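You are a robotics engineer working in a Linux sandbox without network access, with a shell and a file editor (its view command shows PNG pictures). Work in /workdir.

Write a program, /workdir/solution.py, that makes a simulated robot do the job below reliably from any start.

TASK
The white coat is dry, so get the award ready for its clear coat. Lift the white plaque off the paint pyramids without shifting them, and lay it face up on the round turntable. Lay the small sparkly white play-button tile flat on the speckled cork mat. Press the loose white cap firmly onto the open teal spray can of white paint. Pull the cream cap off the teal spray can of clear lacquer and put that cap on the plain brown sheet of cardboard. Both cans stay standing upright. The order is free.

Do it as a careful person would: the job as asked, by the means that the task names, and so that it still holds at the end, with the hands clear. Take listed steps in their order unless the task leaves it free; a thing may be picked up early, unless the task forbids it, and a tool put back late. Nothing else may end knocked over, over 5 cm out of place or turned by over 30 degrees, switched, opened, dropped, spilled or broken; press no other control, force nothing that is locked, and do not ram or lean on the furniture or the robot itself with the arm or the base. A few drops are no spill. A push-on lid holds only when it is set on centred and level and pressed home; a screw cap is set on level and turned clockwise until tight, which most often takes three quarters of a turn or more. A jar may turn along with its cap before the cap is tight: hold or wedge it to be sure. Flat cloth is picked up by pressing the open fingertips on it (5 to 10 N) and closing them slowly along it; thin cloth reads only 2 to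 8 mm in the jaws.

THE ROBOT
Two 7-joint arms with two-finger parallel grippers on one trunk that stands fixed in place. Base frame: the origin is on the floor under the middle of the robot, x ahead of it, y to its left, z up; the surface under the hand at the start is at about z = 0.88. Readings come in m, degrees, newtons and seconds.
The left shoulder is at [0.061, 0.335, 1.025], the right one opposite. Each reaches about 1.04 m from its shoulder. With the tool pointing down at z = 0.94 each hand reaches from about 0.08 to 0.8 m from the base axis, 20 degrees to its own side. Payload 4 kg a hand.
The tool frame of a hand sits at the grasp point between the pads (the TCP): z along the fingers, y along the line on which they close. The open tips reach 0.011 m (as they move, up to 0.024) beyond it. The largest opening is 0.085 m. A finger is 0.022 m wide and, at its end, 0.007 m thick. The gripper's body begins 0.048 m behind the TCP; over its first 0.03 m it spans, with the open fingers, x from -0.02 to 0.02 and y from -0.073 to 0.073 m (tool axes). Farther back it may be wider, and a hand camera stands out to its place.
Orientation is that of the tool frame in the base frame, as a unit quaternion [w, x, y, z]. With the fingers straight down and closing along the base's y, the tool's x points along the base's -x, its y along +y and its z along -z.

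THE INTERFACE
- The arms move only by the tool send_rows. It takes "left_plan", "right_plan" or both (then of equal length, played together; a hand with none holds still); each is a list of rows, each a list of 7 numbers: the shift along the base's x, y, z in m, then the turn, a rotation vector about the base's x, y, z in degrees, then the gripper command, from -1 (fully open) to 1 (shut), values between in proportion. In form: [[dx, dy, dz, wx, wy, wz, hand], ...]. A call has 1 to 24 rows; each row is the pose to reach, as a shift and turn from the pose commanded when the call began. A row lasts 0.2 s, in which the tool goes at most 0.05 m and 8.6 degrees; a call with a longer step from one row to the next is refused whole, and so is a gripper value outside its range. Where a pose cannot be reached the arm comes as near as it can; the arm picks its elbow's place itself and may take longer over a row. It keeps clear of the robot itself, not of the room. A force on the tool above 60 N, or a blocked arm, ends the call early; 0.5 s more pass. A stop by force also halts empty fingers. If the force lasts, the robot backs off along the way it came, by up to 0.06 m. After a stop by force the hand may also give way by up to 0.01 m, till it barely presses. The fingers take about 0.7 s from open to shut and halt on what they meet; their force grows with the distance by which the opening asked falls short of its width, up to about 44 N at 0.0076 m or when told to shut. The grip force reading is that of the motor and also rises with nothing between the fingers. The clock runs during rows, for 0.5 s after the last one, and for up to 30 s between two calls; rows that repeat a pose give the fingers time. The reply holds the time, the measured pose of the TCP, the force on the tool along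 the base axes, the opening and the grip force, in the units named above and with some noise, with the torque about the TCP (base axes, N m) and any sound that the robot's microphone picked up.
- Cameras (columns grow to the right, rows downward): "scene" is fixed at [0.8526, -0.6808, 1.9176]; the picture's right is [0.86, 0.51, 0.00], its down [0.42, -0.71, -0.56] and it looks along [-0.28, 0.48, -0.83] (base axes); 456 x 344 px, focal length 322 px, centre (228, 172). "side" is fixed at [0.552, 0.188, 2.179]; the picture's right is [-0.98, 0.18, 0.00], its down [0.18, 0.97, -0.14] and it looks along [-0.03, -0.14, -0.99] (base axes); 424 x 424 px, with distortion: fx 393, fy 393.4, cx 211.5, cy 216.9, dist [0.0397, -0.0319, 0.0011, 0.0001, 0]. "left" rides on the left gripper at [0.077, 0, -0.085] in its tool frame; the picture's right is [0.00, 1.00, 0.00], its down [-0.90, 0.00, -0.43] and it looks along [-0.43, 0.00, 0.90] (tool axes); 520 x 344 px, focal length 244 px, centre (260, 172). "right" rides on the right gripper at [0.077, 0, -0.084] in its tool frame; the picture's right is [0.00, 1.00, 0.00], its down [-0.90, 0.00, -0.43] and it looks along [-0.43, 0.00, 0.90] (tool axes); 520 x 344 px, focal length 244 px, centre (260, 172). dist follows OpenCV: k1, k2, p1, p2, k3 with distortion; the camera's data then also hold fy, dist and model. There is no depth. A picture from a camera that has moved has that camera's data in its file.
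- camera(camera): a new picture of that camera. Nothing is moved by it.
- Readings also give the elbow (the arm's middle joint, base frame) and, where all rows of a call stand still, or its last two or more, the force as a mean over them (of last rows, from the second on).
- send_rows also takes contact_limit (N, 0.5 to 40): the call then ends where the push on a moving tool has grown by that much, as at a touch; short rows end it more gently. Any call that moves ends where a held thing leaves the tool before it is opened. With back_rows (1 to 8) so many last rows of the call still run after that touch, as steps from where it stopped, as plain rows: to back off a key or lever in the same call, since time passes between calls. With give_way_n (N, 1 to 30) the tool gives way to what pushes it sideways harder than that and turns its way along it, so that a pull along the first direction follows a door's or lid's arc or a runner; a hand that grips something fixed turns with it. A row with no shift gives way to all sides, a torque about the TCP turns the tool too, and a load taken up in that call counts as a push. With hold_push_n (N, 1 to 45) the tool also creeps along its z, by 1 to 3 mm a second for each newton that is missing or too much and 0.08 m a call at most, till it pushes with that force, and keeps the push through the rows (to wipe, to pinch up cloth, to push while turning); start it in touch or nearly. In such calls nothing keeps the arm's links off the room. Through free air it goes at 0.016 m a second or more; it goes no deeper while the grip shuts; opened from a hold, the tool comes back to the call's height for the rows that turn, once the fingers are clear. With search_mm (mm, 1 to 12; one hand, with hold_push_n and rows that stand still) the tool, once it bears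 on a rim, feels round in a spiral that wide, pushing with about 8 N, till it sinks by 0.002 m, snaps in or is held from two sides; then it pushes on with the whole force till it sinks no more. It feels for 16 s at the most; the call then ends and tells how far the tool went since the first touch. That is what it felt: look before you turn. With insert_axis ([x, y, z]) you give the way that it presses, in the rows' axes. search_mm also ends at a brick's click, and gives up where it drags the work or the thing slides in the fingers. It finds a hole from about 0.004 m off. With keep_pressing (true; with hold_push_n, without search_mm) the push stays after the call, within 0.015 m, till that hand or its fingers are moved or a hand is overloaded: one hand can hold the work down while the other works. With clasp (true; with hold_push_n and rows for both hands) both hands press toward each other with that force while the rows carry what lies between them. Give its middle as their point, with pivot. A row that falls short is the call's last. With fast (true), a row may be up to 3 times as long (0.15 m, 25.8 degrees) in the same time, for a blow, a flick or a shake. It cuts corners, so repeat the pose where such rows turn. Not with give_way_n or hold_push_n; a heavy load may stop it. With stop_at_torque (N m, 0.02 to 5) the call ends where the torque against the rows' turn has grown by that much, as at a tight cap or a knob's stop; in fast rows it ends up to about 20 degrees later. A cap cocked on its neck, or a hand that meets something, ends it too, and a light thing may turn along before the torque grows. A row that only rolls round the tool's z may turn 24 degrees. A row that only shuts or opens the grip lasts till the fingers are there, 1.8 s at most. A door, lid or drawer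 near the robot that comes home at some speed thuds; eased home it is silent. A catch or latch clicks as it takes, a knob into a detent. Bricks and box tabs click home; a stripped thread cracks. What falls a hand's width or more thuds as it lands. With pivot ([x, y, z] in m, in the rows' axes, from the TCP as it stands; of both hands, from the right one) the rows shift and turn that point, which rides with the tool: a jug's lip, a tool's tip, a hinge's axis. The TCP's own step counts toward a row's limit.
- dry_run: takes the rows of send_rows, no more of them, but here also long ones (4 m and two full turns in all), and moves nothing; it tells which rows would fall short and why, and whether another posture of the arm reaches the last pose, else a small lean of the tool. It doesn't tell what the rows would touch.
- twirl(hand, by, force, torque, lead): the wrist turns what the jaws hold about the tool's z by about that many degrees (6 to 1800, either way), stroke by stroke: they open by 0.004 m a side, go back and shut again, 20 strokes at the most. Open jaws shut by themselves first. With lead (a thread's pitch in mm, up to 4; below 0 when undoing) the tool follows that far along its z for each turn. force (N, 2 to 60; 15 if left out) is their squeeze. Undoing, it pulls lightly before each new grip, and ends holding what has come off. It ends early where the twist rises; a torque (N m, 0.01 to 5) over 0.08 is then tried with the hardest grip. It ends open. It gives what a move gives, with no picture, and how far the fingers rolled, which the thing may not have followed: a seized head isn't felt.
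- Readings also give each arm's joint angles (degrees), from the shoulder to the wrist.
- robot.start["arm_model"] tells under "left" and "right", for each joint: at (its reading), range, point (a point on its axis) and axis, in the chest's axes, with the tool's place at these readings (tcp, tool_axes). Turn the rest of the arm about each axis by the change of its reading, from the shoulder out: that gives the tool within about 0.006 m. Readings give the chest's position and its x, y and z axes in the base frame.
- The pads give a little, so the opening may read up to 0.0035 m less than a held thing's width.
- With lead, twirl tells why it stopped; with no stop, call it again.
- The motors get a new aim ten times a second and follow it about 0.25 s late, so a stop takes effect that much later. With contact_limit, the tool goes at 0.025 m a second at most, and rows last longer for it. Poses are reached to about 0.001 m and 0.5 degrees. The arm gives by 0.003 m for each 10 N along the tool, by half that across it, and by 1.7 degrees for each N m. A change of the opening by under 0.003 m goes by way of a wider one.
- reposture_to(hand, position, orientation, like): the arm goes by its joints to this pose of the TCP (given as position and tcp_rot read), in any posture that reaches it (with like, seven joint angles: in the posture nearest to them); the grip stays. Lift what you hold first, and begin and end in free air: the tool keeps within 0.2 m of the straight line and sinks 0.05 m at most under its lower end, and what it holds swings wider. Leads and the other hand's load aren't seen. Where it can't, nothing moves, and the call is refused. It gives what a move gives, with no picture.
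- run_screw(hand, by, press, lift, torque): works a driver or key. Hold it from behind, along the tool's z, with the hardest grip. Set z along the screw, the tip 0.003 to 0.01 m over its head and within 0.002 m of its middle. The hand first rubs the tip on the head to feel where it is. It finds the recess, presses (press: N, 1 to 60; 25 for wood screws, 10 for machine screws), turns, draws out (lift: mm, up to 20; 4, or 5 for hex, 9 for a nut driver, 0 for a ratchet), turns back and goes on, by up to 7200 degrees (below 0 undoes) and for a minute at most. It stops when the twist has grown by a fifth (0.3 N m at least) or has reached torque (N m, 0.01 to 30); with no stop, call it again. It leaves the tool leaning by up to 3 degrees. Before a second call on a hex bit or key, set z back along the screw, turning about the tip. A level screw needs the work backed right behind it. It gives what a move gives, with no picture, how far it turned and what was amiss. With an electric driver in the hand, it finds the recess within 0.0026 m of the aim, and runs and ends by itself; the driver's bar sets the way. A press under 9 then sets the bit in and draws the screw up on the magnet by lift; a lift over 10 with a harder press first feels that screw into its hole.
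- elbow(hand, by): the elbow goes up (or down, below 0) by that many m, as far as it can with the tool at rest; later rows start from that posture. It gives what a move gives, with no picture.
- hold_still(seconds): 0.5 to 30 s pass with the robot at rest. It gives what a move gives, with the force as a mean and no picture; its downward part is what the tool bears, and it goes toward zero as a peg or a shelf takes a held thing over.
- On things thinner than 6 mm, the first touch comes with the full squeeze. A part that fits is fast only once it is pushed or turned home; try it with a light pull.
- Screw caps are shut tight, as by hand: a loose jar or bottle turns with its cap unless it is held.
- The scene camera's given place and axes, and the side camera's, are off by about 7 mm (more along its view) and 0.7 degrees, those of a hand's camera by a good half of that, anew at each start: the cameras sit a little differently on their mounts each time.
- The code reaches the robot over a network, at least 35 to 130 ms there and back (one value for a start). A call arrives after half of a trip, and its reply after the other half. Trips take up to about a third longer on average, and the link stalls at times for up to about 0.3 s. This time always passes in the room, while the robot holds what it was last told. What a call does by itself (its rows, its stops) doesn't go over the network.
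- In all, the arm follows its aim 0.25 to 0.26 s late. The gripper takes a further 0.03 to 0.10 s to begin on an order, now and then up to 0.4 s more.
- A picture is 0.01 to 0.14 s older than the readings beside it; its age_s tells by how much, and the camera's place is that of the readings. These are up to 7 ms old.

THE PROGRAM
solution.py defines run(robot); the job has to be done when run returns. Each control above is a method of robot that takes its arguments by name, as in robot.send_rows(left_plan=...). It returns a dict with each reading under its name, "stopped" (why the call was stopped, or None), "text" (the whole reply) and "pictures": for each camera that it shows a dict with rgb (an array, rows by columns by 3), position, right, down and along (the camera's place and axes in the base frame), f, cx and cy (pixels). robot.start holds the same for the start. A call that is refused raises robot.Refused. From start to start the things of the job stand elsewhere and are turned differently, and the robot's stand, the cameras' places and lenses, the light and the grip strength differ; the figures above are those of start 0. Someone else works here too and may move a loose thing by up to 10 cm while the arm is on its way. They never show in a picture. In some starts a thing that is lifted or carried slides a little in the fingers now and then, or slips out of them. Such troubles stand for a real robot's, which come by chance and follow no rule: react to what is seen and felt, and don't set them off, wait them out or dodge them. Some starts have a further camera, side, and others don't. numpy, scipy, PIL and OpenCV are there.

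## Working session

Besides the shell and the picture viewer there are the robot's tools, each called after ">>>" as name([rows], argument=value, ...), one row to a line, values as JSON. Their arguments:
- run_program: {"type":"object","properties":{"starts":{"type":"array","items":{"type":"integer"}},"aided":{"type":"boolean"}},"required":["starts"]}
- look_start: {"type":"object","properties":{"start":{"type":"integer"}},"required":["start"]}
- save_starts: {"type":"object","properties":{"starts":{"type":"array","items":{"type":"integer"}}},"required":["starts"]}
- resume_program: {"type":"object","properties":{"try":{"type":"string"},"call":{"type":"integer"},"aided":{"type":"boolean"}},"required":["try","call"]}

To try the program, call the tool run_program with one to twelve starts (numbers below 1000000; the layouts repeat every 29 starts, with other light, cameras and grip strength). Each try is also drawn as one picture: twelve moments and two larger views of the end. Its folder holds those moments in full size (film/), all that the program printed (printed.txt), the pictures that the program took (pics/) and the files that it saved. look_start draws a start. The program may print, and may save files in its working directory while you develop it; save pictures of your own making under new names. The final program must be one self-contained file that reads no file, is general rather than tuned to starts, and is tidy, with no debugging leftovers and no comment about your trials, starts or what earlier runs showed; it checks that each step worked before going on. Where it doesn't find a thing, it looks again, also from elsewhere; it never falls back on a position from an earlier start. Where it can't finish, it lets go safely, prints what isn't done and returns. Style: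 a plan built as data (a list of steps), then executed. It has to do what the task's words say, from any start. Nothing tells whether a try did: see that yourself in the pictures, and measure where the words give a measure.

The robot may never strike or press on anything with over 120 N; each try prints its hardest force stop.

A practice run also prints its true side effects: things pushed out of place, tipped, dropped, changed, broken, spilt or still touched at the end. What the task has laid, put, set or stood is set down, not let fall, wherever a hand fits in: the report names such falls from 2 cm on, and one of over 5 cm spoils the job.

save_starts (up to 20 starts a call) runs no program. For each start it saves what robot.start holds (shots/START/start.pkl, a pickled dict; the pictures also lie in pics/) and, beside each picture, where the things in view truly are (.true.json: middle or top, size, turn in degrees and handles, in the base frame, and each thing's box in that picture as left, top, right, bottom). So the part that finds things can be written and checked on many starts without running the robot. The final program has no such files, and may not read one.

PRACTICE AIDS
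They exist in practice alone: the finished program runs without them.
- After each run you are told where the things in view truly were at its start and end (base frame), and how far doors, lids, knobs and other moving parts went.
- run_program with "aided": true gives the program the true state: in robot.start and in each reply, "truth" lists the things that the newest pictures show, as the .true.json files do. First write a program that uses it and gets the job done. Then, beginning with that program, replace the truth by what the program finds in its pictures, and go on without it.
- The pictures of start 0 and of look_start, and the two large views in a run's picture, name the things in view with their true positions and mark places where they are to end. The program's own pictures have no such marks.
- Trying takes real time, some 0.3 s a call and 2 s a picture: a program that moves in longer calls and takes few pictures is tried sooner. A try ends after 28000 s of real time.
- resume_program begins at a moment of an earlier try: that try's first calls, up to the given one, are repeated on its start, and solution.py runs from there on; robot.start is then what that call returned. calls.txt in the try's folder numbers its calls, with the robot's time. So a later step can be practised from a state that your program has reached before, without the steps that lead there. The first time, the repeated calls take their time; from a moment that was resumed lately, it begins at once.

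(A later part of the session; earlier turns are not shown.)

>>> run_program(starts=[19,86,95,112,96,113,88,100,103,114,106,115], aided=true)

```text
start 19: the program ran to its end; ended at 345 s after 239 calls; force stops 0; side effects: none; picture: runs/021_start19/film.png
truly, at the start (base frame, m): painted plaque middle [0.539, -0.023, 0.936], turned -90.0 degrees; turntable top [0.41, -0.25, 0.909], turned -90.0 degrees; opal play button middle [0.34, 0.091, 0.883], turned 51.0 degrees; cork mat top [0.396, 0.403, 0.885], turned 94.0 degrees; white paint spray can middle [0.68, 0.203, 0.97], turned -172.0 degrees; lacquer spray can middle [0.604, -0.55, 0.97], turned -127.0 degrees; cardboard scrap middle [0.395, -0.631, 0.881], turned 166.0 degrees; spray can cap middle [0.39, 0.2, 0.905], turned -90.0 degrees; paint pyramid middle [0.476, 0.02, 0.903], turned -91.0 degrees; white paint nozzle middle [0.68, 0.203, 1.072], slid to -0.0 (shut 0.0, open 0.003); turntable plate middle [0.41, -0.25, 0.902], turned to 0.0 degrees (shut 0.0, open 360.0); paint pyramid middle [0.493, -0.085, 0.903], turned -79.0 degrees; paint pyramid middle [0.598, 0.03, 0.903], turned -52.0 degrees; cork mat middle [0.396, 0.403, 0.882], turned 95.0 degrees; paint pyramid middle [0.617, -0.084, 0.903], turned -82.0 degrees; used tape loop middle [0.571, -0.283, 0.888], turned -95.0 degrees
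truly, at the end (base frame, m): painted plaque middle [0.411, -0.25, 0.918], turned -90.0 degrees; turntable top [0.41, -0.25, 0.909], turned -90.0 degrees; opal play button middle [0.396, 0.403, 0.888], turned 102.0 degrees; cork mat top [0.396, 0.403, 0.885], turned 94.0 degrees; white paint spray can middle [0.68, 0.203, 0.97], turned -172.0 degrees; lacquer spray can middle [0.605, -0.552, 0.97], turned -126.0 degrees; cardboard scrap middle [0.395, -0.631, 0.881], turned 166.0 degrees; spray can cap middle [0.39, -0.629, 0.906], turned -120.0 degrees; cork mat middle [0.396, 0.403, 0.882], turned 95.0 degrees; mixing cup middle [0.575, 0.565, 0.908], turned -90.0 degrees
truly, parts that move: white paint nozzle slides from 0 (shut) to 3 (open) mm: -0 at the start, -0 to -0 on the way, -0 at the end; turntable plate turns from 0 (shut) to 360 (open) degrees: 0 at the start, -0.1 to 0 on the way, -0.1 at the end; glue gun switch slides from 0 (shut) to 8 (open) mm: 0 at the start, 0 to 0 on the way, 0 at the end; lacquer nozzle slides from 0 (shut) to 3 (open) mm: -0 at the start, -0 to -0 on the way, -0 at the end

start 86: the program ran to its end; ended at 346 s after 240 calls; force stops 0; side effects: none; picture: runs/021_start86/film.png
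truly, at the start (base frame, m): painted plaque middle [0.489, -0.073, 0.936], turned -90.0 degrees; turntable top [0.36, -0.3, 0.909], turned -90.0 degrees; opal play button middle [0.262, 0.049, 0.883], turned -13.0 degrees; cork mat top [0.33, 0.459, 0.885], turned 1.0 degrees; white paint spray can middle [0.449, 0.128, 0.97], turned 75.0 degrees; lacquer spray can middle [0.672, -0.626, 0.97], turned -44.0 degrees; cardboard scrap middle [0.428, -0.683, 0.881], turned -106.0 degrees; white paint nozzle middle [0.449, 0.128, 1.072], slid to -0.0 (shut 0.0, open 0.003); spray can cap middle [0.34, 0.15, 0.905], turned -90.0 degrees; paint pyramid middle [0.426, -0.03, 0.903], turned -91.0 degrees; turntable plate middle [0.36, -0.3, 0.902], turned to 0.0 degrees (shut 0.0, open 360.0); paint pyramid middle [0.548, -0.02, 0.903], turned -52.0 degrees; paint pyramid middle [0.443, -0.135, 0.903], turned -79.0 degrees; paint pyramid middle [0.567, -0.134, 0.903], turned -82.0 degrees; used tape loop middle [0.521, -0.334, 0.888], turned -95.0 degrees
truly, at the end (base frame, m): painted plaque middle [0.359, -0.301, 0.918], turned -90.0 degrees; turntable top [0.36, -0.3, 0.909], turned -90.0 degrees; opal play button middle [0.328, 0.46, 0.888], turned -13.0 degrees; cork mat top [0.33, 0.459, 0.885], turned 1.0 degrees; white paint spray can middle [0.449, 0.128, 0.97], turned 75.0 degrees; lacquer spray can middle [0.676, -0.627, 0.97], turned -44.0 degrees; cardboard scrap middle [0.428, -0.683, 0.881], turned -106.0 degrees; spray can cap middle [0.429, -0.685, 0.906], turned -41.0 degrees; cork mat middle [0.33, 0.459, 0.882], turned 3.0 degrees; mixing cup middle [0.525, 0.515, 0.908], turned -90.0 degrees; resin mould middle [0.54, 0.675, 0.888], turned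 -90.0 degrees; turntable plate middle [0.36, -0.3, 0.902], turned to 0.0 degrees (shut 0.0, open 360.0)
truly, parts that move: white paint nozzle slides from 0 (shut) to 3 (open) mm: -0 at the start, -0 to -0 on the way, -0 at the end; turntable plate turns from 0 (shut) to 360 (open) degrees: 0 at the start, 0 to 0 on the way, 0 at the end; glue gun switch slides from 0 (shut) to 8 (open) mm: 0 at the start, 0 to 0 on the way, 0 at the end; lacquer nozzle slides from 0 (shut) to 3 (open) mm: -0 at the start, -0 to -0 on the way, -0 at the end

start 95: the program ran to its end; ended at 352 s after 236 calls; force stops 0; side effects: none; picture: runs/021_start95/film.png
truly, at the start (base frame, m): painted plaque middle [0.589, -0.073, 0.936], turned -90.0 degrees; turntable top [0.46, -0.3, 0.909], turned -90.0 degrees; opal play button middle [0.349, 0.082, 0.883], turned 78.0 degrees; cork mat top [0.442, 0.577, 0.885], turned 77.0 degrees; white paint spray can middle [0.57, 0.199, 0.97], turned -74.0 degrees; lacquer spray can middle [0.784, -0.495, 0.97], turned 54.0 degrees; cardboard scrap middle [0.506, -0.534, 0.881], turned 98.0 degrees; white paint nozzle middle [0.57, 0.199, 1.072], slid to -0.0 (shut 0.0, open 0.003); spray can cap middle [0.44, 0.15, 0.905], turned -90.0 degrees; turntable plate middle [0.46, -0.3, 0.902], turned to 0.0 degrees (shut 0.0, open 360.0); paint pyramid middle [0.543, -0.135, 0.903], turned -79.0 degrees; paint pyramid middle [0.526, -0.03, 0.903], turned -91.0 degrees; paint pyramid middle [0.667, -0.134, 0.903], turned -82.0 degrees; paint pyramid middle [0.648, -0.02, 0.903], turned -52.0 degrees; used tape loop middle [0.621, -0.334, 0.888], turned -95.0 degrees
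truly, at the end (base frame, m): painted plaque middle [0.46, -0.3, 0.918], turned -90.0 degrees; turntable top [0.46, -0.3, 0.909], turned -90.0 degrees; opal play button middle [0.443, 0.577, 0.888], turned 122.0 degrees; cork mat top [0.442, 0.577, 0.885], turned 77.0 degrees; white paint spray can middle [0.569, 0.199, 0.97], turned -73.0 degrees; lacquer spray can middle [0.784, -0.494, 0.97], turned 53.0 degrees; cardboard scrap middle [0.506, -0.534, 0.881], turned 98.0 degrees; cork mat middle [0.442, 0.577, 0.882], turned 79.0 degrees; spray can cap middle [0.507, -0.532, 0.906], turned 52.0 degrees; mixing cup middle [0.625, 0.515, 0.908], turned -90.0 degrees
truly, parts that move: white paint nozzle slides from 0 (shut) to 3 (open) mm: -0 at the start, -0 to -0 on the way, -0 at the end; turntable plate turns from 0 (shut) to 360 (open) degrees: 0 at the start, 0 to 0.1 on the way, 0.1 at the end; lacquer nozzle slides from 0 (shut) to 3 (open) mm: -0 at the start, -0 to -0 on the way, -0 at the end

start 112: the program ran to its end; ended at 274 s after 179 calls; force stops 0; side effects: none; picture: runs/021_start112/film.png
truly, at the start (base frame, m): painted plaque middle [0.539, -0.023, 0.936], turned -90.0 degrees; turntable top [0.41, -0.25, 0.909], turned -90.0 degrees; opal play button middle [0.347, 0.094, 0.883], turned 118.0 degrees; cork mat top [0.47, 0.41, 0.885], turned -92.0 degrees; white paint spray can middle [0.568, 0.173, 0.97], turned 163.0 degrees; lacquer spray can middle [0.794, -0.251, 0.97], turned 90.0 degrees; cardboard scrap middle [0.388, -0.556, 0.881], turned 50.0 degrees; white paint nozzle middle [0.568, 0.173, 1.072], slid to -0.0 (shut 0.0, open 0.003); turntable plate middle [0.41, -0.25, 0.902],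 turned to 0.0 degrees (shut 0.0, open 360.0); paint pyramid middle [0.493, -0.085, 0.903], turned -79.0 degrees; spray can cap middle [0.39, 0.2, 0.905], turned -90.0 degrees; paint pyramid middle [0.476, 0.02, 0.903], turned -91.0 degrees; paint pyramid middle [0.617, -0.084, 0.903], turned -82.0 degrees; used tape loop middle [0.571, -0.284, 0.888], turned -95.0 degrees; paint pyramid middle [0.598, 0.03, 0.903], turned -52.0 degrees; cork mat middle [0.47, 0.41, 0.882], turned -90.0 degrees
truly, at the end (base frame, m): painted plaque middle [0.41, -0.249, 0.918], turned -90.0 degrees; turntable top [0.41, -0.25, 0.909], turned -90.0 degrees; opal play button middle [0.469, 0.411, 0.888], turned 118.0 degrees; cork mat top [0.47, 0.41, 0.885], turned -92.0 degrees; white paint spray can middle [0.568, 0.172, 0.97], turned 164.0 degrees; lacquer spray can middle [0.793, -0.253, 0.97], turned 89.0 degrees; cardboard scrap middle [0.388, -0.556, 0.881], turned 50.0 degrees; spray can cap middle [0.389, -0.556, 0.906], turned 93.0 degrees; mixing cup middle [0.575, 0.565, 0.908], turned -90.0 degrees; cork mat middle [0.47, 0.41, 0.882], turned -90.0 degrees
truly, parts that move: white paint nozzle slides from 0 (shut) to 3 (open) mm: -0 at the start, -0 to -0 on the way, -0 at the end; turntable plate turns from 0 (shut) to 360 (open) degrees: 0 at the start, -0.2 to 0 on the way, -0.2 at the end; glue gun switch slides from 0 (shut) to 8 (open) mm: 0 at the start, 0 to 0 on the way, 0 at the end; lacquer nozzle slides from 0 (shut) to 3 (open) mm: -0 at the start, -0 to -0 on the way, -0 at the end

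start 96: the program ran to its end; ended at 376 s after 256 calls; force stops 0; side effects: none; picture: runs/021_start96/film.png
truly, at the start (base frame, m): painted plaque middle [0.439, -0.023, 0.936], turned -90.0 degrees; turntable top [0.31, -0.25, 0.909], turned -90.0 degrees; opal play button middle [0.264, 0.076, 0.883], turned -19.0 degrees; cork mat top [0.297, 0.496, 0.885], turned 165.0 degrees; white paint spray can middle [0.541, 0.322, 0.97], turned -37.0 degrees; lacquer spray can middle [0.668, -0.545, 0.97], turned -171.0 degrees; cardboard scrap middle [0.339, -0.596, 0.881], turned 175.0 degrees; spray can cap middle [0.29, 0.2, 0.905], turned -90.0 degrees; white paint nozzle middle [0.541, 0.322, 1.072], slid to -0.0 (shut 0.0, open 0.003); paint pyramid middle [0.376, 0.02, 0.903], turned -91.0 degrees; turntable plate middle [0.31, -0.25, 0.902], turned to 0.0 degrees (shut 0.0, open 360.0); paint pyramid middle [0.498, 0.03, 0.903], turned -52.0 degrees; paint pyramid middle [0.393, -0.085, 0.903], turned -79.0 degrees; used tape loop middle [0.471, -0.284, 0.888], turned -95.0 degrees; paint pyramid middle [0.517, -0.084, 0.903], turned -82.0 degrees
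truly, at the end (base frame, m): painted plaque middle [0.309, -0.249, 0.918], turned -90.0 degrees; turntable top [0.31, -0.25, 0.909], turned -90.0 degrees; opal play button middle [0.296, 0.496, 0.888], turned -19.0 degrees; cork mat top [0.297, 0.496, 0.885], turned 165.0 degrees; white paint spray can middle [0.541, 0.322, 0.97], turned -37.0 degrees; lacquer spray can middle [0.669, -0.544, 0.97], turned -174.0 degrees; cardboard scrap middle [0.339, -0.596, 0.881], turned 175.0 degrees; spray can cap middle [0.336, -0.597, 0.906], turned 166.0 degrees; cork mat middle [0.297, 0.496, 0.882], turned 166.0 degrees; mixing cup middle [0.475, 0.565, 0.908], turned -90.0 degrees; white paint nozzle middle [0.541, 0.322, 1.072], slid to -0.0 (shut 0.0, open 0.003); spray can cap middle [0.541, 0.322, 1.061], turned -92.0 degrees; resin mould middle [0.49, 0.725, 0.888], turned -90.0 degrees; lid middle [0.65, 0.735, 1.008], turned -80.0 degrees; hot glue gun middle [0.625, 0.615, 0.949], turned 180.0 degrees; glue gun trigger middle [0.629, 0.615, 0.935], slid to -0.0 (shut 0.0, open 0.01)
truly, parts that move: white paint nozzle slides from 0 (shut) to 3 (open) mm: -0 at the start, -0 to -0 on the way, -0 at the end; turntable plate turns from 0 (shut) to 360 (open) degrees: 0 at the start, -0.1 to 0 on the way, -0.1 at the end; glue gun switch slides from 0 (shut) to 8 (open) mm: 0 at the start, 0 to 0 on the way, 0 at the end; glue gun trigger slides from 0 (shut) to 10 (open) mm: -0 at the start, -0 to -0 on the way, -0 at the end; lacquer nozzle slides from 0 (shut) to 3 (open) mm: -0 at the start, -0 to -0 on the way, -0 at the end
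Trouble: the cream cap has slid far in the fingers.

start 113: the program ran to its end; ended at 355 s after 241 calls; force stops 0; side effects: none; picture: runs/021_start113/film.png
truly, at the start (base frame, m): painted plaque middle [0.589, -0.023, 0.936], turned -90.0 degrees; turntable top [0.46, -0.25, 0.909], turned -90.0 degrees; opal play button middle [0.426, 0.1, 0.883], turned 60.0 degrees; cork mat top [0.483, 0.364, 0.885], turned 175.0 degrees; white paint spray can middle [0.72, 0.208, 0.97], turned -171.0 degrees; lacquer spray can middle [0.651, -0.625, 0.97], turned -36.0 degrees; cardboard scrap middle [0.463, -0.677, 0.881], turned -5.0 degrees; turntable plate middle [0.46, -0.25, 0.902], turned to 0.0 degrees (shut 0.0, open 360.0); spray can cap middle [0.44, 0.2, 0.905], turned -90.0 degrees; paint pyramid middle [0.543, -0.085, 0.903], turned -79.0 degrees; paint pyramid middle [0.526, 0.02, 0.903], turned -91.0 degrees; used tape loop middle [0.621, -0.283, 0.888], turned -95.0 degrees; white paint nozzle middle [0.72, 0.208, 1.072], slid to -0.0 (shut 0.0, open 0.003); paint pyramid middle [0.667, -0.084, 0.903], turned -82.0 degrees; paint pyramid middle [0.648, 0.03, 0.903], turned -52.0 degrees; cork mat middle [0.483, 0.364, 0.882], turned 177.0 degrees
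truly, at the end (base frame, m): painted plaque middle [0.46, -0.251, 0.918], turned -90.0 degrees; turntable top [0.46, -0.25, 0.909], turned -90.0 degrees; opal play button middle [0.483, 0.365, 0.888], turned 94.0 degrees; cork mat top [0.483, 0.364, 0.885], turned 175.0 degrees; white paint spray can middle [0.72, 0.208, 0.97], turned -171.0 degrees; lacquer spray can middle [0.653, -0.626, 0.97], turned -36.0 degrees; cardboard scrap middle [0.463, -0.677, 0.881], turned -5.0 degrees; spray can cap middle [0.464, -0.676, 0.906], turned -28.0 degrees; cork mat middle [0.483, 0.364, 0.882], turned 177.0 degrees; mixing cup middle [0.625, 0.565, 0.908], turned -90.0 degrees
truly, parts that move: turntable plate turns from 0 (shut) to 360 (open) degrees: 0 at the start, 0 to 0.2 on the way, 0.2 at the end; white paint nozzle slides from 0 (shut) to 3 (open) mm: -0 at the start, -0 to -0 on the way, -0 at the end; glue gun switch slides from 0 (shut) to 8 (open) mm: 0 at the start, 0 to 0 on the way, 0 at the end; lacquer nozzle slides from 0 (shut) to 3 (open) mm: -0 at the start, -0 to -0 on the way, -0 at the end

start 88: the program ran to its end; ended at 275 s after 179 calls; force stops 0; side effects: none; picture: runs/021_start88/film.png
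truly, at the start (base frame, m): painted plaque middle [0.539, 0.027, 0.936], turned -90.0 degrees; turntable top [0.41, -0.2, 0.909], turned -90.0 degrees; opal play button middle [0.374, 0.151, 0.883], turned 101.0 degrees; cork mat top [0.411, 0.504, 0.885], turned 0.0 degrees; white paint spray can middle [0.618, 0.269, 0.97], turned -98.0 degrees; lacquer spray can middle [0.668, -0.277, 0.97], turned -1.0 degrees; cardboard scrap middle [0.489, -0.617, 0.881], turned -69.0 degrees; white paint nozzle middle [0.618, 0.269, 1.072], slid to -0.0 (shut 0.0, open 0.003); spray can cap middle [0.39, 0.25, 0.905], turned -90.0 degrees; turntable plate middle [0.41, -0.2, 0.902], turned to 0.0 degrees (shut 0.0, open 360.0); paint pyramid middle [0.493, -0.035, 0.903], turned -79.0 degrees; paint pyramid middle [0.476, 0.07, 0.903], turned -91.0 degrees; paint pyramid middle [0.617, -0.034, 0.903], turned -82.0 degrees; spray can cap middle [0.668, -0.277, 1.061], turned -1.0 degrees; used tape loop middle [0.571, -0.233, 0.888], turned -95.0 degrees; cork mat middle [0.411, 0.504, 0.882], turned 2.0 degrees
truly, at the end (base frame, m): painted plaque middle [0.41, -0.2, 0.918], turned -90.0 degrees; turntable top [0.41, -0.2, 0.909], turned -90.0 degrees; opal play button middle [0.411, 0.506, 0.888], turned 115.0 degrees; cork mat top [0.411, 0.504, 0.885], turned 0.0 degrees; white paint spray can middle [0.618, 0.269, 0.97], turned -99.0 degrees; lacquer spray can middle [0.668, -0.278, 0.97], turned -2.0 degrees; cardboard scrap middle [0.49, -0.617, 0.881], turned -69.0 degrees; cork mat middle [0.411, 0.504, 0.882], turned 2.0 degrees; spray can cap middle [0.489, -0.618, 0.906], turned 4.0 degrees; mixing cup middle [0.575, 0.615, 0.908], turned -90.0 degrees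; spray can cap middle [0.335, -1.0, 1.061], turned -75.0 degrees
truly, parts that move: white paint nozzle slides from 0 (shut) to 3 (open) mm: -0 at the start, -0 to -0 on the way, -0 at the end; turntable plate turns from 0 (shut) to 360 (open) degrees: 0 at the start, 0 to 0.1 on the way, 0 at the end; glue gun switch slides from 0 (shut) to 8 (open) mm: 0 at the start, 0 to 0 on the way, 0 at the end; lacquer nozzle slides from 0 (shut) to 3 (open) mm: -0 at the start, -0 to -0 on the way, -0 at the end

start 100: the program ran to its end; ended at 264 s after 179 calls; force stops 0; side effects: none; picture: runs/021_start100/film.png
truly, at the start (base frame, m): painted plaque middle [0.539, 0.027, 0.936], turned -90.0 degrees; turntable top [0.41, -0.2, 0.909], turned -90.0 degrees; opal play button middle [0.37, 0.122, 0.883], turned 24.0 degrees; cork mat top [0.47, 0.46, 0.885], turned -92.0 degrees; white paint spray can middle [0.719, 0.221, 0.97], turned 113.0 degrees; lacquer spray can middle [0.67, -0.343, 0.97], turned -157.0 degrees; cardboard scrap middle [0.399, -0.553, 0.881], turned 109.0 degrees; spray can cap middle [0.39, 0.25, 0.905], turned -90.0 degrees; turntable plate middle [0.41, -0.2, 0.902], turned to 0.0 degrees (shut 0.0, open 360.0); paint pyramid middle [0.493, -0.035, 0.903], turned -79.0 degrees; paint pyramid middle [0.476, 0.07, 0.903], turned -91.0 degrees; white paint nozzle middle [0.719, 0.221, 1.072], slid to -0.0 (shut 0.0, open 0.003); used tape loop middle [0.571, -0.234, 0.888], turned -95.0 degrees; paint pyramid middle [0.598, 0.08, 0.903], turned -52.0 degrees; cork mat middle [0.47, 0.46, 0.882], turned -90.0 degrees; paint pyramid middle [0.617, -0.034, 0.903], turned -82.0 degrees
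truly, at the end (base frame, m): painted plaque middle [0.411, -0.199, 0.918], turned -90.0 degrees; turntable top [0.41, -0.2, 0.909], turned -90.0 degrees; opal play button middle [0.469, 0.46, 0.888], turned 24.0 degrees; cork mat top [0.47, 0.46, 0.885], turned -92.0 degrees; white paint spray can middle [0.719, 0.221, 0.97], turned 113.0 degrees; lacquer spray can middle [0.67, -0.344, 0.97], turned -157.0 degrees; cardboard scrap middle [0.399, -0.553, 0.881], turned 109.0 degrees; spray can cap middle [0.397, -0.55, 0.906], turned -159.0 degrees; cork mat middle [0.47, 0.46, 0.882], turned -90.0 degrees; mixing cup middle [0.575, 0.615, 0.908], turned -90.0 degrees
truly, parts that move: turntable plate turns from 0 (shut) to 360 (open) degrees: 0 at the start, -0.2 to 0 on the way, -0.2 at the end; white paint nozzle slides from 0 (shut) to 3 (open) mm: -0 at the start, -0 to -0 on the way, -0 at the end; glue gun switch slides from 0 (shut) to 8 (open) mm: 0 at the start, 0 to 0 on the way, 0 at the end; lacquer nozzle slides from 0 (shut) to 3 (open) mm: -0 at the start, -0 to -0 on the way, -0 at the end

start 103: the program ran to its end; ended at 326 s after 203 calls; force stops 0; side effects: none; picture: runs/021_start103/film.png
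truly, at the start (base frame, m): painted plaque middle [0.589, -0.023, 0.936], turned -90.0 degrees; turntable top [0.46, -0.25, 0.909], turned -90.0 degrees; opal play button middle [0.408, 0.078, 0.883], turned -96.0 degrees; cork mat top [0.453, 0.555, 0.885], turned 85.0 degrees; white paint spray can middle [0.744, 0.366, 0.97], turned -103.0 degrees; lacquer spray can middle [0.771, -0.252, 0.97], turned -85.0 degrees; cardboard scrap middle [0.42, -0.554, 0.881], turned 1.0 degrees; spray can cap middle [0.44, 0.2, 0.905], turned -90.0 degrees; turntable plate middle [0.46, -0.25, 0.902], turned to 0.0 degrees (shut 0.0, open 360.0); paint pyramid middle [0.543, -0.085, 0.903], turned -79.0 degrees; paint pyramid middle [0.526, 0.02, 0.903], turned -91.0 degrees; paint pyramid middle [0.667, -0.084, 0.903], turned -82.0 degrees; paint pyramid middle [0.648, 0.03, 0.903], turned -52.0 degrees; used tape loop middle [0.621, -0.284, 0.888], turned -95.0 degrees; spray can cap middle [0.771, -0.252, 1.061], turned -85.0 degrees
truly, at the end (base frame, m): painted plaque middle [0.46, -0.251, 0.918], turned -90.0 degrees; turntable top [0.46, -0.25, 0.909], turned -90.0 degrees; opal play button middle [0.452, 0.557, 0.888], turned -58.0 degrees; cork mat top [0.453, 0.555, 0.885], turned 85.0 degrees; white paint spray can middle [0.744, 0.366, 0.97], turned -103.0 degrees; lacquer spray can middle [0.771, -0.251, 0.97], turned -85.0 degrees; cardboard scrap middle [0.42, -0.555, 0.881], turned 1.0 degrees; spray can cap middle [0.421, -0.554, 0.906], turned -92.0 degrees; cork mat middle [0.453, 0.555, 0.882], turned 86.0 degrees; mixing cup middle [0.625, 0.565, 0.908], turned -90.0 degrees
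truly, parts that move: turntable plate turns from 0 (shut) to 360 (open) degrees: 0 at the start, 0 to 0.2 on the way, 0.2 at the end; white paint nozzle slides from 0 (shut) to 3 (open) mm: -0 at the start, -0 to -0 on the way, -0 at the end; glue gun switch slides from 0 (shut) to 8 (open) mm: 0 at the start, 0 to 0 on the way, 0 at the end; glue gun trigger slides from 0 (shut) to 10 (open) mm: -0 at the start, -0 to -0 on the way, -0 at the end; lacquer nozzle slides from 0 (shut) to 3 (open) mm: -0 at the start, -0 to -0 on the way, -0 at the end
Trouble: the tile has slipped from the fingers.

start 114: the program ran to its end; ended at 273 s after 180 calls; force stops 0; side effects: none; picture: runs/021_start114/film.png
truly, at the start (base frame, m): painted plaque middle [0.589, -0.023, 0.936], turned -90.0 degrees; turntable top [0.46, -0.25, 0.909], turned -90.0 degrees; opal play button middle [0.377, 0.102, 0.883], turned -150.0 degrees; cork mat top [0.574, 0.387, 0.885], turned -85.0 degrees; white paint spray can middle [0.61, 0.186, 0.97], turned 13.0 degrees; lacquer spray can middle [0.621, -0.499, 0.97], turned 54.0 degrees; cardboard scrap middle [0.417, -0.517, 0.881], turned -107.0 degrees; white paint nozzle middle [0.61, 0.186, 1.072], slid to -0.0 (shut 0.0, open 0.003); spray can cap middle [0.44, 0.2, 0.905], turned -90.0 degrees; paint pyramid middle [0.526, 0.02, 0.903], turned -91.0 degrees; turntable plate middle [0.46, -0.25, 0.902], turned to 0.0 degrees (shut 0.0, open 360.0); paint pyramid middle [0.543, -0.085, 0.903], turned -79.0 degrees; paint pyramid middle [0.648, 0.03, 0.903], turned -52.0 degrees; used tape loop middle [0.621, -0.284, 0.888], turned -95.0 degrees
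truly, at the end (base frame, m): painted plaque middle [0.459, -0.251, 0.918], turned -90.0 degrees; turntable top [0.46, -0.25, 0.909], turned -90.0 degrees; opal play button middle [0.572, 0.385, 0.888], turned -150.0 degrees; cork mat top [0.574, 0.387, 0.885], turned -85.0 degrees; white paint spray can middle [0.61, 0.186, 0.97], turned 13.0 degrees; lacquer spray can middle [0.621, -0.499, 0.97], turned 54.0 degrees; cardboard scrap middle [0.417, -0.517, 0.881], turned -107.0 degrees; spray can cap middle [0.418, -0.519, 0.906], turned 42.0 degrees; lacquer nozzle middle [0.621, -0.499, 1.072], slid to -0.0 (shut 0.0, open 0.003); mixing cup middle [0.625, 0.565, 0.908], turned -90.0 degrees
truly, parts that move: white paint nozzle slides from 0 (shut) to 3 (open) mm: -0 at the start, -0 to -0 on the way, -0 at the end; turntable plate turns from 0 (shut) to 360 (open) degrees: 0 at the start, 0 to 0.1 on the way, 0 at the end; lacquer nozzle slides from 0 (shut) to 3 (open) mm: -0 at the start, -0 to -0 on the way, -0 at the end

start 106: the program ran to its end; ended at 410 s after 270 calls; force stops 0; side effects: none; picture: runs/021_start106/film.png
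truly, at the start (base frame, m): painted plaque middle [0.539, -0.023, 0.936], turned -90.0 degrees; turntable top [0.41, -0.25, 0.909], turned -90.0 degrees; opal play button middle [0.34, 0.091, 0.883], turned 51.0 degrees; cork mat top [0.396, 0.403, 0.885], turned 94.0 degrees; white paint spray can middle [0.68, 0.203, 0.97], turned -172.0 degrees; lacquer spray can middle [0.604, -0.55, 0.97], turned -127.0 degrees; cardboard scrap middle [0.395, -0.631, 0.881], turned 166.0 degrees; spray can cap middle [0.39, 0.2, 0.905], turned -90.0 degrees; turntable plate middle [0.41, -0.25, 0.902], turned to 0.0 degrees (shut 0.0, open 360.0); paint pyramid middle [0.493, -0.085, 0.903], turned -79.0 degrees; paint pyramid middle [0.476, 0.02, 0.903], turned -91.0 degrees; white paint nozzle middle [0.68, 0.203, 1.072], slid to -0.0 (shut 0.0, open 0.003); paint pyramid middle [0.598, 0.03, 0.903], turned -52.0 degrees; paint pyramid middle [0.617, -0.084, 0.903], turned -82.0 degrees; used tape loop middle [0.571, -0.284, 0.888], turned -95.0 degrees; cork mat middle [0.396, 0.403, 0.882], turned 95.0 degrees
truly, at the end (base frame, m): painted plaque middle [0.411, -0.25, 0.918], turned -90.0 degrees; turntable top [0.41, -0.25, 0.909], turned -90.0 degrees; opal play button middle [0.396, 0.404, 0.888], turned 102.0 degrees; cork mat top [0.396, 0.403, 0.885], turned 94.0 degrees; white paint spray can middle [0.679, 0.203, 0.97], turned -172.0 degrees; lacquer spray can middle [0.606, -0.552, 0.97], turned -126.0 degrees; cardboard scrap middle [0.395, -0.631, 0.881], turned 166.0 degrees; spray can cap middle [0.389, -0.63, 0.906], turned -132.0 degrees; cork mat middle [0.396, 0.403, 0.882], turned 95.0 degrees; mixing cup middle [0.575, 0.565, 0.908], turned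 -90.0 degrees
truly, parts that move: turntable plate turns from 0 (shut) to 360 (open) degrees: 0 at the start, -0.1 to 0 on the way, -0.1 at the end; white paint nozzle slides from 0 (shut) to 3 (open) mm: -0 at the start, -0 to -0 on the way, -0 at the end; glue gun switch slides from 0 (shut) to 8 (open) mm: 0 at the start, 0 to 0 on the way, 0 at the end; lacquer nozzle slides from 0 (shut) to 3 (open) mm: -0 at the start, -0 to -0 on the way, -0 at the end
Trouble: the tile has slipped from the fingers.

start 115: the program ran to its end; ended at 353 s after 238 calls; force stops 0; side effects: none; picture: runs/021_start115/film.png
truly, at the start (base frame, m): painted plaque middle [0.489, -0.073, 0.936], turned -90.0 degrees; turntable top [0.36, -0.3, 0.909], turned -90.0 degrees; opal play button middle [0.262, 0.049, 0.883], turned -13.0 degrees; cork mat top [0.33, 0.459, 0.885], turned 1.0 degrees; white paint spray can middle [0.449, 0.128, 0.97], turned 75.0 degrees; lacquer spray can middle [0.672, -0.626, 0.97], turned -44.0 degrees; cardboard scrap middle [0.428, -0.683, 0.881], turned -106.0 degrees; white paint nozzle middle [0.449, 0.128, 1.072], slid to -0.0 (shut 0.0, open 0.003); turntable plate middle [0.36, -0.3, 0.902], turned to 0.0 degrees (shut 0.0, open 360.0); spray can cap middle [0.34, 0.15, 0.905], turned -90.0 degrees; paint pyramid middle [0.443, -0.135, 0.903], turned -79.0 degrees; paint pyramid middle [0.426, -0.03, 0.903], turned -91.0 degrees; paint pyramid middle [0.548, -0.02, 0.903], turned -52.0 degrees; paint pyramid middle [0.567, -0.134, 0.903], turned -82.0 degrees; used tape loop middle [0.521, -0.334, 0.888], turned -95.0 degrees
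truly, at the end (base frame, m): painted plaque middle [0.36, -0.3, 0.918], turned -90.0 degrees; turntable top [0.36, -0.3, 0.909], turned -90.0 degrees; opal play button middle [0.329, 0.46, 0.888], turned -13.0 degrees; cork mat top [0.33, 0.459, 0.885], turned 1.0 degrees; white paint spray can middle [0.45, 0.128, 0.97], turned 72.0 degrees; lacquer spray can middle [0.675, -0.625, 0.97], turned -44.0 degrees; cardboard scrap middle [0.428, -0.683, 0.881], turned -106.0 degrees; spray can cap middle [0.427, -0.685, 0.906], turned -40.0 degrees; cork mat middle [0.33, 0.459, 0.882], turned 3.0 degrees; mixing cup middle [0.525, 0.515, 0.908], turned -90.0 degrees; lacquer nozzle middle [0.675, -0.625, 1.072], slid to -0.0 (shut 0.0, open 0.003); resin mould middle [0.54, 0.675, 0.888], turned -90.0 degrees; turntable plate middle [0.36, -0.3, 0.902], turned to 0.1 degrees (shut 0.0, open 360.0)
truly, parts that move: white paint nozzle slides from 0 (shut) to 3 (open) mm: -0 at the start, -0 to -0 on the way, -0 at the end; turntable plate turns from 0 (shut) to 360 (open) degrees: 0 at the start, 0 to 0.1 on the way, 0.1 at the end; glue gun switch slides from 0 (shut) to 8 (open) mm: 0 at the start, 0 to 0 on the way, 0 at the end; glue gun trigger slides from 0 (shut) to 10 (open) mm: -0 at the start, -0 to -0 on the way, -0 at the end; lacquer nozzle slides from 0 (shut) to 3 (open) mm: -0 at the start, -0 to -0 on the way, -0 at the end
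```

```bash
cd /workdir/runs; for d in 021_*; do echo "$d $(grep -o 'gap[-0-9.]*' $d/trace.txt | sed 's/gap//' | sort -g | head -1) maxsag $(grep -o 'Esag[-0-9.]*' $d/trace.txt | sed 's/Esag//' | sort -g | tail -1) elbowcalls $(grep -c ' elbow' $d/calls.txt) reposture $(grep -c 'reposture' $d/calls.txt) dry-short $(grep -c '   dry' $d/trace.txt) FAIL $(grep -c 'FAIL' $d/trace.txt) $(grep '^>> [TN]' $d/trace.txt | cut -c1-70 | tr '\n' ' ')"; done; grep -h "gap0\.0[0-6]" 021_*/trace.txt | sed -e 's/F\[[^]]*\] //' | cut -c1-190 | head -30
```

```text
021_start100 0.074 maxsag 0.02 elbowcalls 2 reposture 0 dry-short 0 FAIL 0 
021_start103 0.070 maxsag 0.03 elbowcalls 2 reposture 0 dry-short 0 FAIL 0 >> Trouble: the tile has slipped from the fingers. 
021_start106 0.066 maxsag 0.20 elbowcalls 8 reposture 0 dry-short 0 FAIL 0 >> Trouble: the tile has slipped from the fingers. 
021_start112 0.071 maxsag 0.03 elbowcalls 2 reposture 0 dry-short 0 FAIL 0 
021_start113 0.068 maxsag 0.08 elbowcalls 8 reposture 1 dry-short 0 FAIL 0 
021_start114 0.059 maxsag 0.07 elbowcalls 1 reposture 0 dry-short 0 FAIL 0 
021_start115 -0.028 maxsag 0.11 elbowcalls 9 reposture 0 dry-short 0 FAIL 0 
021_start19 0.067 maxsag 0.04 elbowcalls 4 reposture 0 dry-short 0 FAIL 0 
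021_start86 0.062 maxsag 0.05 elbowcalls 6 reposture 1 dry-short 0 FAIL 0 
021_start88 0.076 maxsag 0.03 elbowcalls 3 reposture 0 dry-short 0 FAIL 0 
021_start95 0.065 maxsag 0.03 elbowcalls 3 reposture 0 dry-short 0 FAIL 0 
021_start96 0.068 maxsag 0.11 elbowcalls 5 reposture 1 dry-short 0 FAIL 0 >> Trouble: the cream cap has slid far in the fingers. 
 285.0 L feel<take<pull_cap_off n9 p[0.5769, -0.508, 0.9673] h-59 t78 op0.0851 J[59, 70, 2, 44, 3, -12, -5] Esag-0.01,gap0.066  
 285.9 L go<trim<take<pull_cap_off n1 p[0.5771, -0.5078, 0.967] h-59 t78 op0.0851 J[58, 70, 2, 44, 3, -12, -5] Esag-0.01,gap0.066  
 286.7 L go<trim<take<pull_cap_off n1 p[0.5771, -0.5077, 0.9678] h-59 t78 op0.0851 J[58, 70, 2, 44, 3, -12, -5] Esag-0.01,gap0.067  
 288.0 L set_opening<take<pull_cap_off n2 p[0.5772, -0.5077, 0.9679] h-59 t78 op0.0703 J[58, 70, 2, 44, 3, -12, -5] Esag-0.01,gap0.067  
 289.4 L set_opening<take<pull_cap_off n2 p[0.5772, -0.5073, 0.9682] h-58 t78 op0.0658 J[59, 70, 2, 44, 3, -13, -5] Esag-0.00,gap0.067  
 307.3 L set_opening<let_go<pull_cap_off n2 p[0.5764, -0.5073, 0.9683] h-58 t78 op0.0851 J[59, 70, 2, 44, 3, -12, -5] Esag-0.00,gap0.067  
 226.5 L go<trim<take<pull_cap_off n1 p[0.5767, -0.5053, 0.9673] h-43 t78 op0.085 J[70, 73, 21, 39, -81, -14, 55] Esag0.00,gap0.069  
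 227.6 L set_opening<take<pull_cap_off n2 p[0.5767, -0.5053, 0.9672] h-43 t78 op0.07 J[70, 73, 21, 39, -81, -14, 55] Esag0.00,gap0.069  
 229.3 L set_opening<take<pull_cap_off n2 p[0.5765, -0.5053, 0.9674] h-43 t78 op0.0654 J[70, 73, 21, 39, -81, -14, 55] Esag-0.00,gap0.069  
 245.8 L set_opening<let_go<pull_cap_off n2 p[0.5767, -0.5048, 0.9675] h-43 t78 op0.085 J[70, 73, 22, 39, -80, -14, 54] Esag0.00,gap0.068  
 185.5 L feel<take<pull_cap_off n9 p[0.6225, -0.4998, 0.966] h-41 t78 op0.0852 J[63, 77, 4, 28, 93, 19, -102] Esag-0.01,gap0.059  
 186.3 L go<trim<take<pull_cap_off n1 p[0.6224, -0.4999, 0.9663] h-41 t78 op0.0852 J[63, 77, 4, 28, 93, 19, -103] Esag-0.01,gap0.059  
 187.1 L go<trim<take<pull_cap_off n1 p[0.6225, -0.501, 0.9687] h-41 t78 op0.0852 J[62, 77, 4, 27, 92, 19, -101] Esag-0.01,gap0.061  
 188.3 L set_opening<take<pull_cap_off n2 p[0.6227, -0.5009, 0.9685] h-41 t78 op0.0699 J[62, 77, 4, 27, 93, 19, -101] Esag-0.01,gap0.061  
 190.1 L set_opening<take<pull_cap_off n2 p[0.6227, -0.5008, 0.9686] h-41 t78 op0.0657 J[62, 77, 4, 27, 93, 19, -101] Esag-0.01,gap0.061  
 208.2 L set_opening<let_go<pull_cap_off n2 p[0.6228, -0.5006, 0.968] h-41 t78 op0.0851 J[62, 77, 4, 27, 92, 19, -101] Esag-0.01,gap0.060  
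 214.0 L go<go_with_elbow_up<close_in<approach<take<pull_cap_off n1 p[0.5587, -0.3969, 1.0268] h-73 t71 op0.0853 J[26, 61, -49, 65, -39, -1, 83] Esag0.05,gap0.058  
 219.6 L raise_elbow<go_with_elbow_up<close_in<approach<take<pull_cap_off n0 p[0.5592, -0.3968, 1.0268] h-72 t71 op0.0853 J[27, 61, -48, 65, -24, -1, 68] Esag0.05,gap0.062  
 231.0 L feel<take<pull_cap_off n9 p[0.591, -0.4935, 0.9677] h-73 t78 op0.0853 J[49, 72, -4, 39, 70, -21, -60] Esag-0.00,gap0.068  
 231.8 L go<trim<take<pull_cap_off n1 p[0.5909, -0.4937, 0.9685] h-72 t78 op0.0853 J[49, 72, -4, 39, 70, -21, -60] Esag-0.00,gap0.069  
 233.0 L set_opening<take<pull_cap_off n2 p[0.5906, -0.494, 0.9683] h-72 t78 op0.0703 J[49, 72, -4, 39, 70, -21, -59] Esag-0.00,gap0.068  
 234.8 L set_opening<take<pull_cap_off n2 p[0.5908, -0.4938, 0.9684] h-72 t78 op0.0651 J[49, 72, -4, 39, 70, -21, -59] Esag-0.00,gap0.067  
 254.5 L set_opening<let_go<pull_cap_off n2 p[0.591, -0.4937, 0.9683] h-72 t78 op0.0851 J[49, 72, -4, 39, 70, -21, -59] Esag-0.00,gap0.068  
 220.8 L feel<take<pull_cap_off n9 p[0.5747, -0.5035, 0.9665] h-58 t78 op0.0853 J[59, 69, 4, 46, 4, -13, -8] Esag-0.01,gap0.067  
 221.6 L go<trim<take<pull_cap_off n1 p[0.5742, -0.5037, 0.9667] h-58 t78 op0.0853 J[59, 69, 4, 46, 4, -13, -8] Esag-0.01,gap0.067  
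 222.4 L go<trim<take<pull_cap_off n1 p[0.5759, -0.5021, 0.9682] h-58 t78 op0.0853 J[59, 69, 4, 46, 4, -13, -8] Esag-0.00,gap0.069  
 223.6 L set_opening<take<pull_cap_off n2 p[0.5758, -0.5021, 0.9682] h-58 t78 op0.0701 J[59, 69, 4, 46, 4, -13, -8] Esag-0.00,gap0.069  
 225.3 L set_opening<take<pull_cap_off n2 p[0.5758, -0.5021, 0.9682] h-58 t78 op0.0655 J[59, 69, 4, 46, 4, -13, -8] Esag-0.00,gap0.069  
 244.0 L set_opening<let_go<pull_cap_off n2 p[0.5756, -0.5023, 0.9683] h-58 t78 op0.0847 J[59, 69, 4, 46, 4, -14, -8] Esag-0.00,gap0.068  
 214.3 L go<go_with_elbow_up<close_in<approach<take<pull_cap_off n1 p[0.5573, -0.3993, 1.0274] h-72 t71 op0.085 J[27, 61, -48, 65, -12, -1, 56] Esag0.05,gap0.062  
```

```bash
cd /workdir/runs; grep -n -B6 -A8 "gap-0" 021_start115/trace.txt | sed -e 's/F\[[^]]*\] //' | cut -c1-200; echo; grep -n -B3 -A3 "Esag0.20" 021_start106/trace.txt | sed -e 's/F\[[^]]*\] //' | cut -c1-200
```

```text
156-   = look OK [0.65] need 0.32 moved 2.1 lacquer can mid [0.5903, -0.4942, 0.983] yaw -0 lean 0.0 err -1.7,0.8,13.0 truetilt 0
157- 209.2 L go<go_with_elbow_up<close_in<approach<take<pull_cap_off n1 p[0.5549, -0.3887, 1.0987] h-73 t57 op0.0853 J[38, 51, -29, 46, 1, 31, 26] Esag0.01,gap0.119  
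158- 210.3 L go<go_with_elbow_up<close_in<approach<take<pull_cap_off n1 p[0.5567, -0.393, 1.0632] h-72 t64 op0.0853 J[33, 54, -36, 58, 0, 13, 32] Esag0.02,gap0.118  
159- 212.8 L raise_elbow<go_with_elbow_up<close_in<approach<take<pull_cap_off n0 p[0.5566, -0.3931, 1.0629] h-72 t64 op0.0853 J[40, 50, -18, 58, -42, 17, 63] Esag0.00,gap0.120  
160- 214.0 L go<go_with_elbow_up<close_in<approach<take<pull_cap_off n1 p[0.5587, -0.3969, 1.0268] h-73 t71 op0.0853 J[26, 61, -49, 65, -39, -1, 83] Esag0.05,gap0.058  
161- 219.6 L raise_elbow<go_with_elbow_up<close_in<approach<take<pull_cap_off n0 p[0.5592, -0.3968, 1.0268] h-72 t71 op0.0853 J[27, 61, -48, 65, -24, -1, 68] Esag0.05,gap0.062  
162: 220.6 L go<go_with_elbow_up<close_in<approach<take<pull_cap_off n1 p[0.5614, -0.4007, 0.9904] h-73 t78 op0.0853 J[21, 76, -67, 69, -9, -12, 75] Esag0.11,gap-0.028  
163- 225.6 L raise_elbow<go_with_elbow_up<close_in<approach<take<pull_cap_off n0 p[0.5613, -0.4008, 0.9902] h-72 t78 op0.0853 J[46, 57, -1, 70, 48, -33, -35] Esag-0.00,gap0.090  
164-#39 camera left picture<look<look<close_in<approach<take lacquer can
165-   = look OK [0.63] need 0.32 moved 0.1 lacquer can mid [0.5903, -0.4942, 0.983] yaw -0 lean 0.0 err -1.7,0.8,13.0 truetilt 0
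166- 227.1 L go<go_with_elbow_up<close_in<approach<take<pull_cap_off n1 p[0.573, -0.4387, 0.9821] h-72 t78 op0.0853 J[47, 63, -3, 59, 52, -28, -40] Esag-0.00,gap0.085  
167-#40 camera left picture<look<look<close_in<approach<take lacquer can
168-   = look OK [0.61] need 0.32 moved 0.1 lacquer can mid [0.5904, -0.4943, 0.983] yaw -0 lean 0.0 err -1.6,0.7,13.0 truetilt 0
169- 228.4 L go<take<pull_cap_off n1 p[0.5769, -0.4521, 0.9785] h-72 t78 op0.0853 J[47, 65, -3, 55, 55, -26, -43] Esag-0.00,gap0.081  
170- 231.0 L feel<take<pull_cap_off n9 p[0.591, -0.4935, 0.9677] h-73 t78 op0.0853 J[49, 72, -4, 39, 70, -21, -60] Esag-0.00,gap0.068  

79- 118.6 L set_opening<empty_hand n2 p[0.3951, 0.3995, 0.9314] h-79 t-2 op0.0851 J[-28, 14, -21, 114, 8, 52, 80] Esag0.00,gap0.134  
80- 122.2 L go<travel<overlook<find<approach<take n13 p[0.3272, 0.4398, 1.169] h-29 t15 op0.0851 J[-44, -8, -5, 93, -14, 89, 67] Esag0.00,gap0.134  
81-#23 camera left picture<find<approach<take<lay_tile tile [tile [0.34, 0.091, 0.897]->[0.395, 0.402, 0.888] yaw 102.0 tilt 0]
82: 126.3 L go<travel<overlook<find<approach<take n12 p[0.2383, 0.2873, 1.1075] h36 t40 op0.0851 J[-49, -61, -26, 123, -18, 73, -10] Esag0.20,gap0.113  
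83- 130.8 L raise_elbow<travel<overlook<find<approach<take n0 p[0.2383, 0.2876, 1.1079] h36 t40 op0.0851 J[39, -23, -25, 123, 29, 85, -102] Esag0.01,gap0.131  
84- 132.1 L raise_elbow<travel<overlook<find<approach<take n0 p[0.2383, 0.2875, 1.1078] h36 t40 op0.0851 J[42, -22, -23, 123, 30, 86, -104] Esag0.01,gap0.132  
85-#24 camera left picture<find<approach<take<lay_tile tile
```

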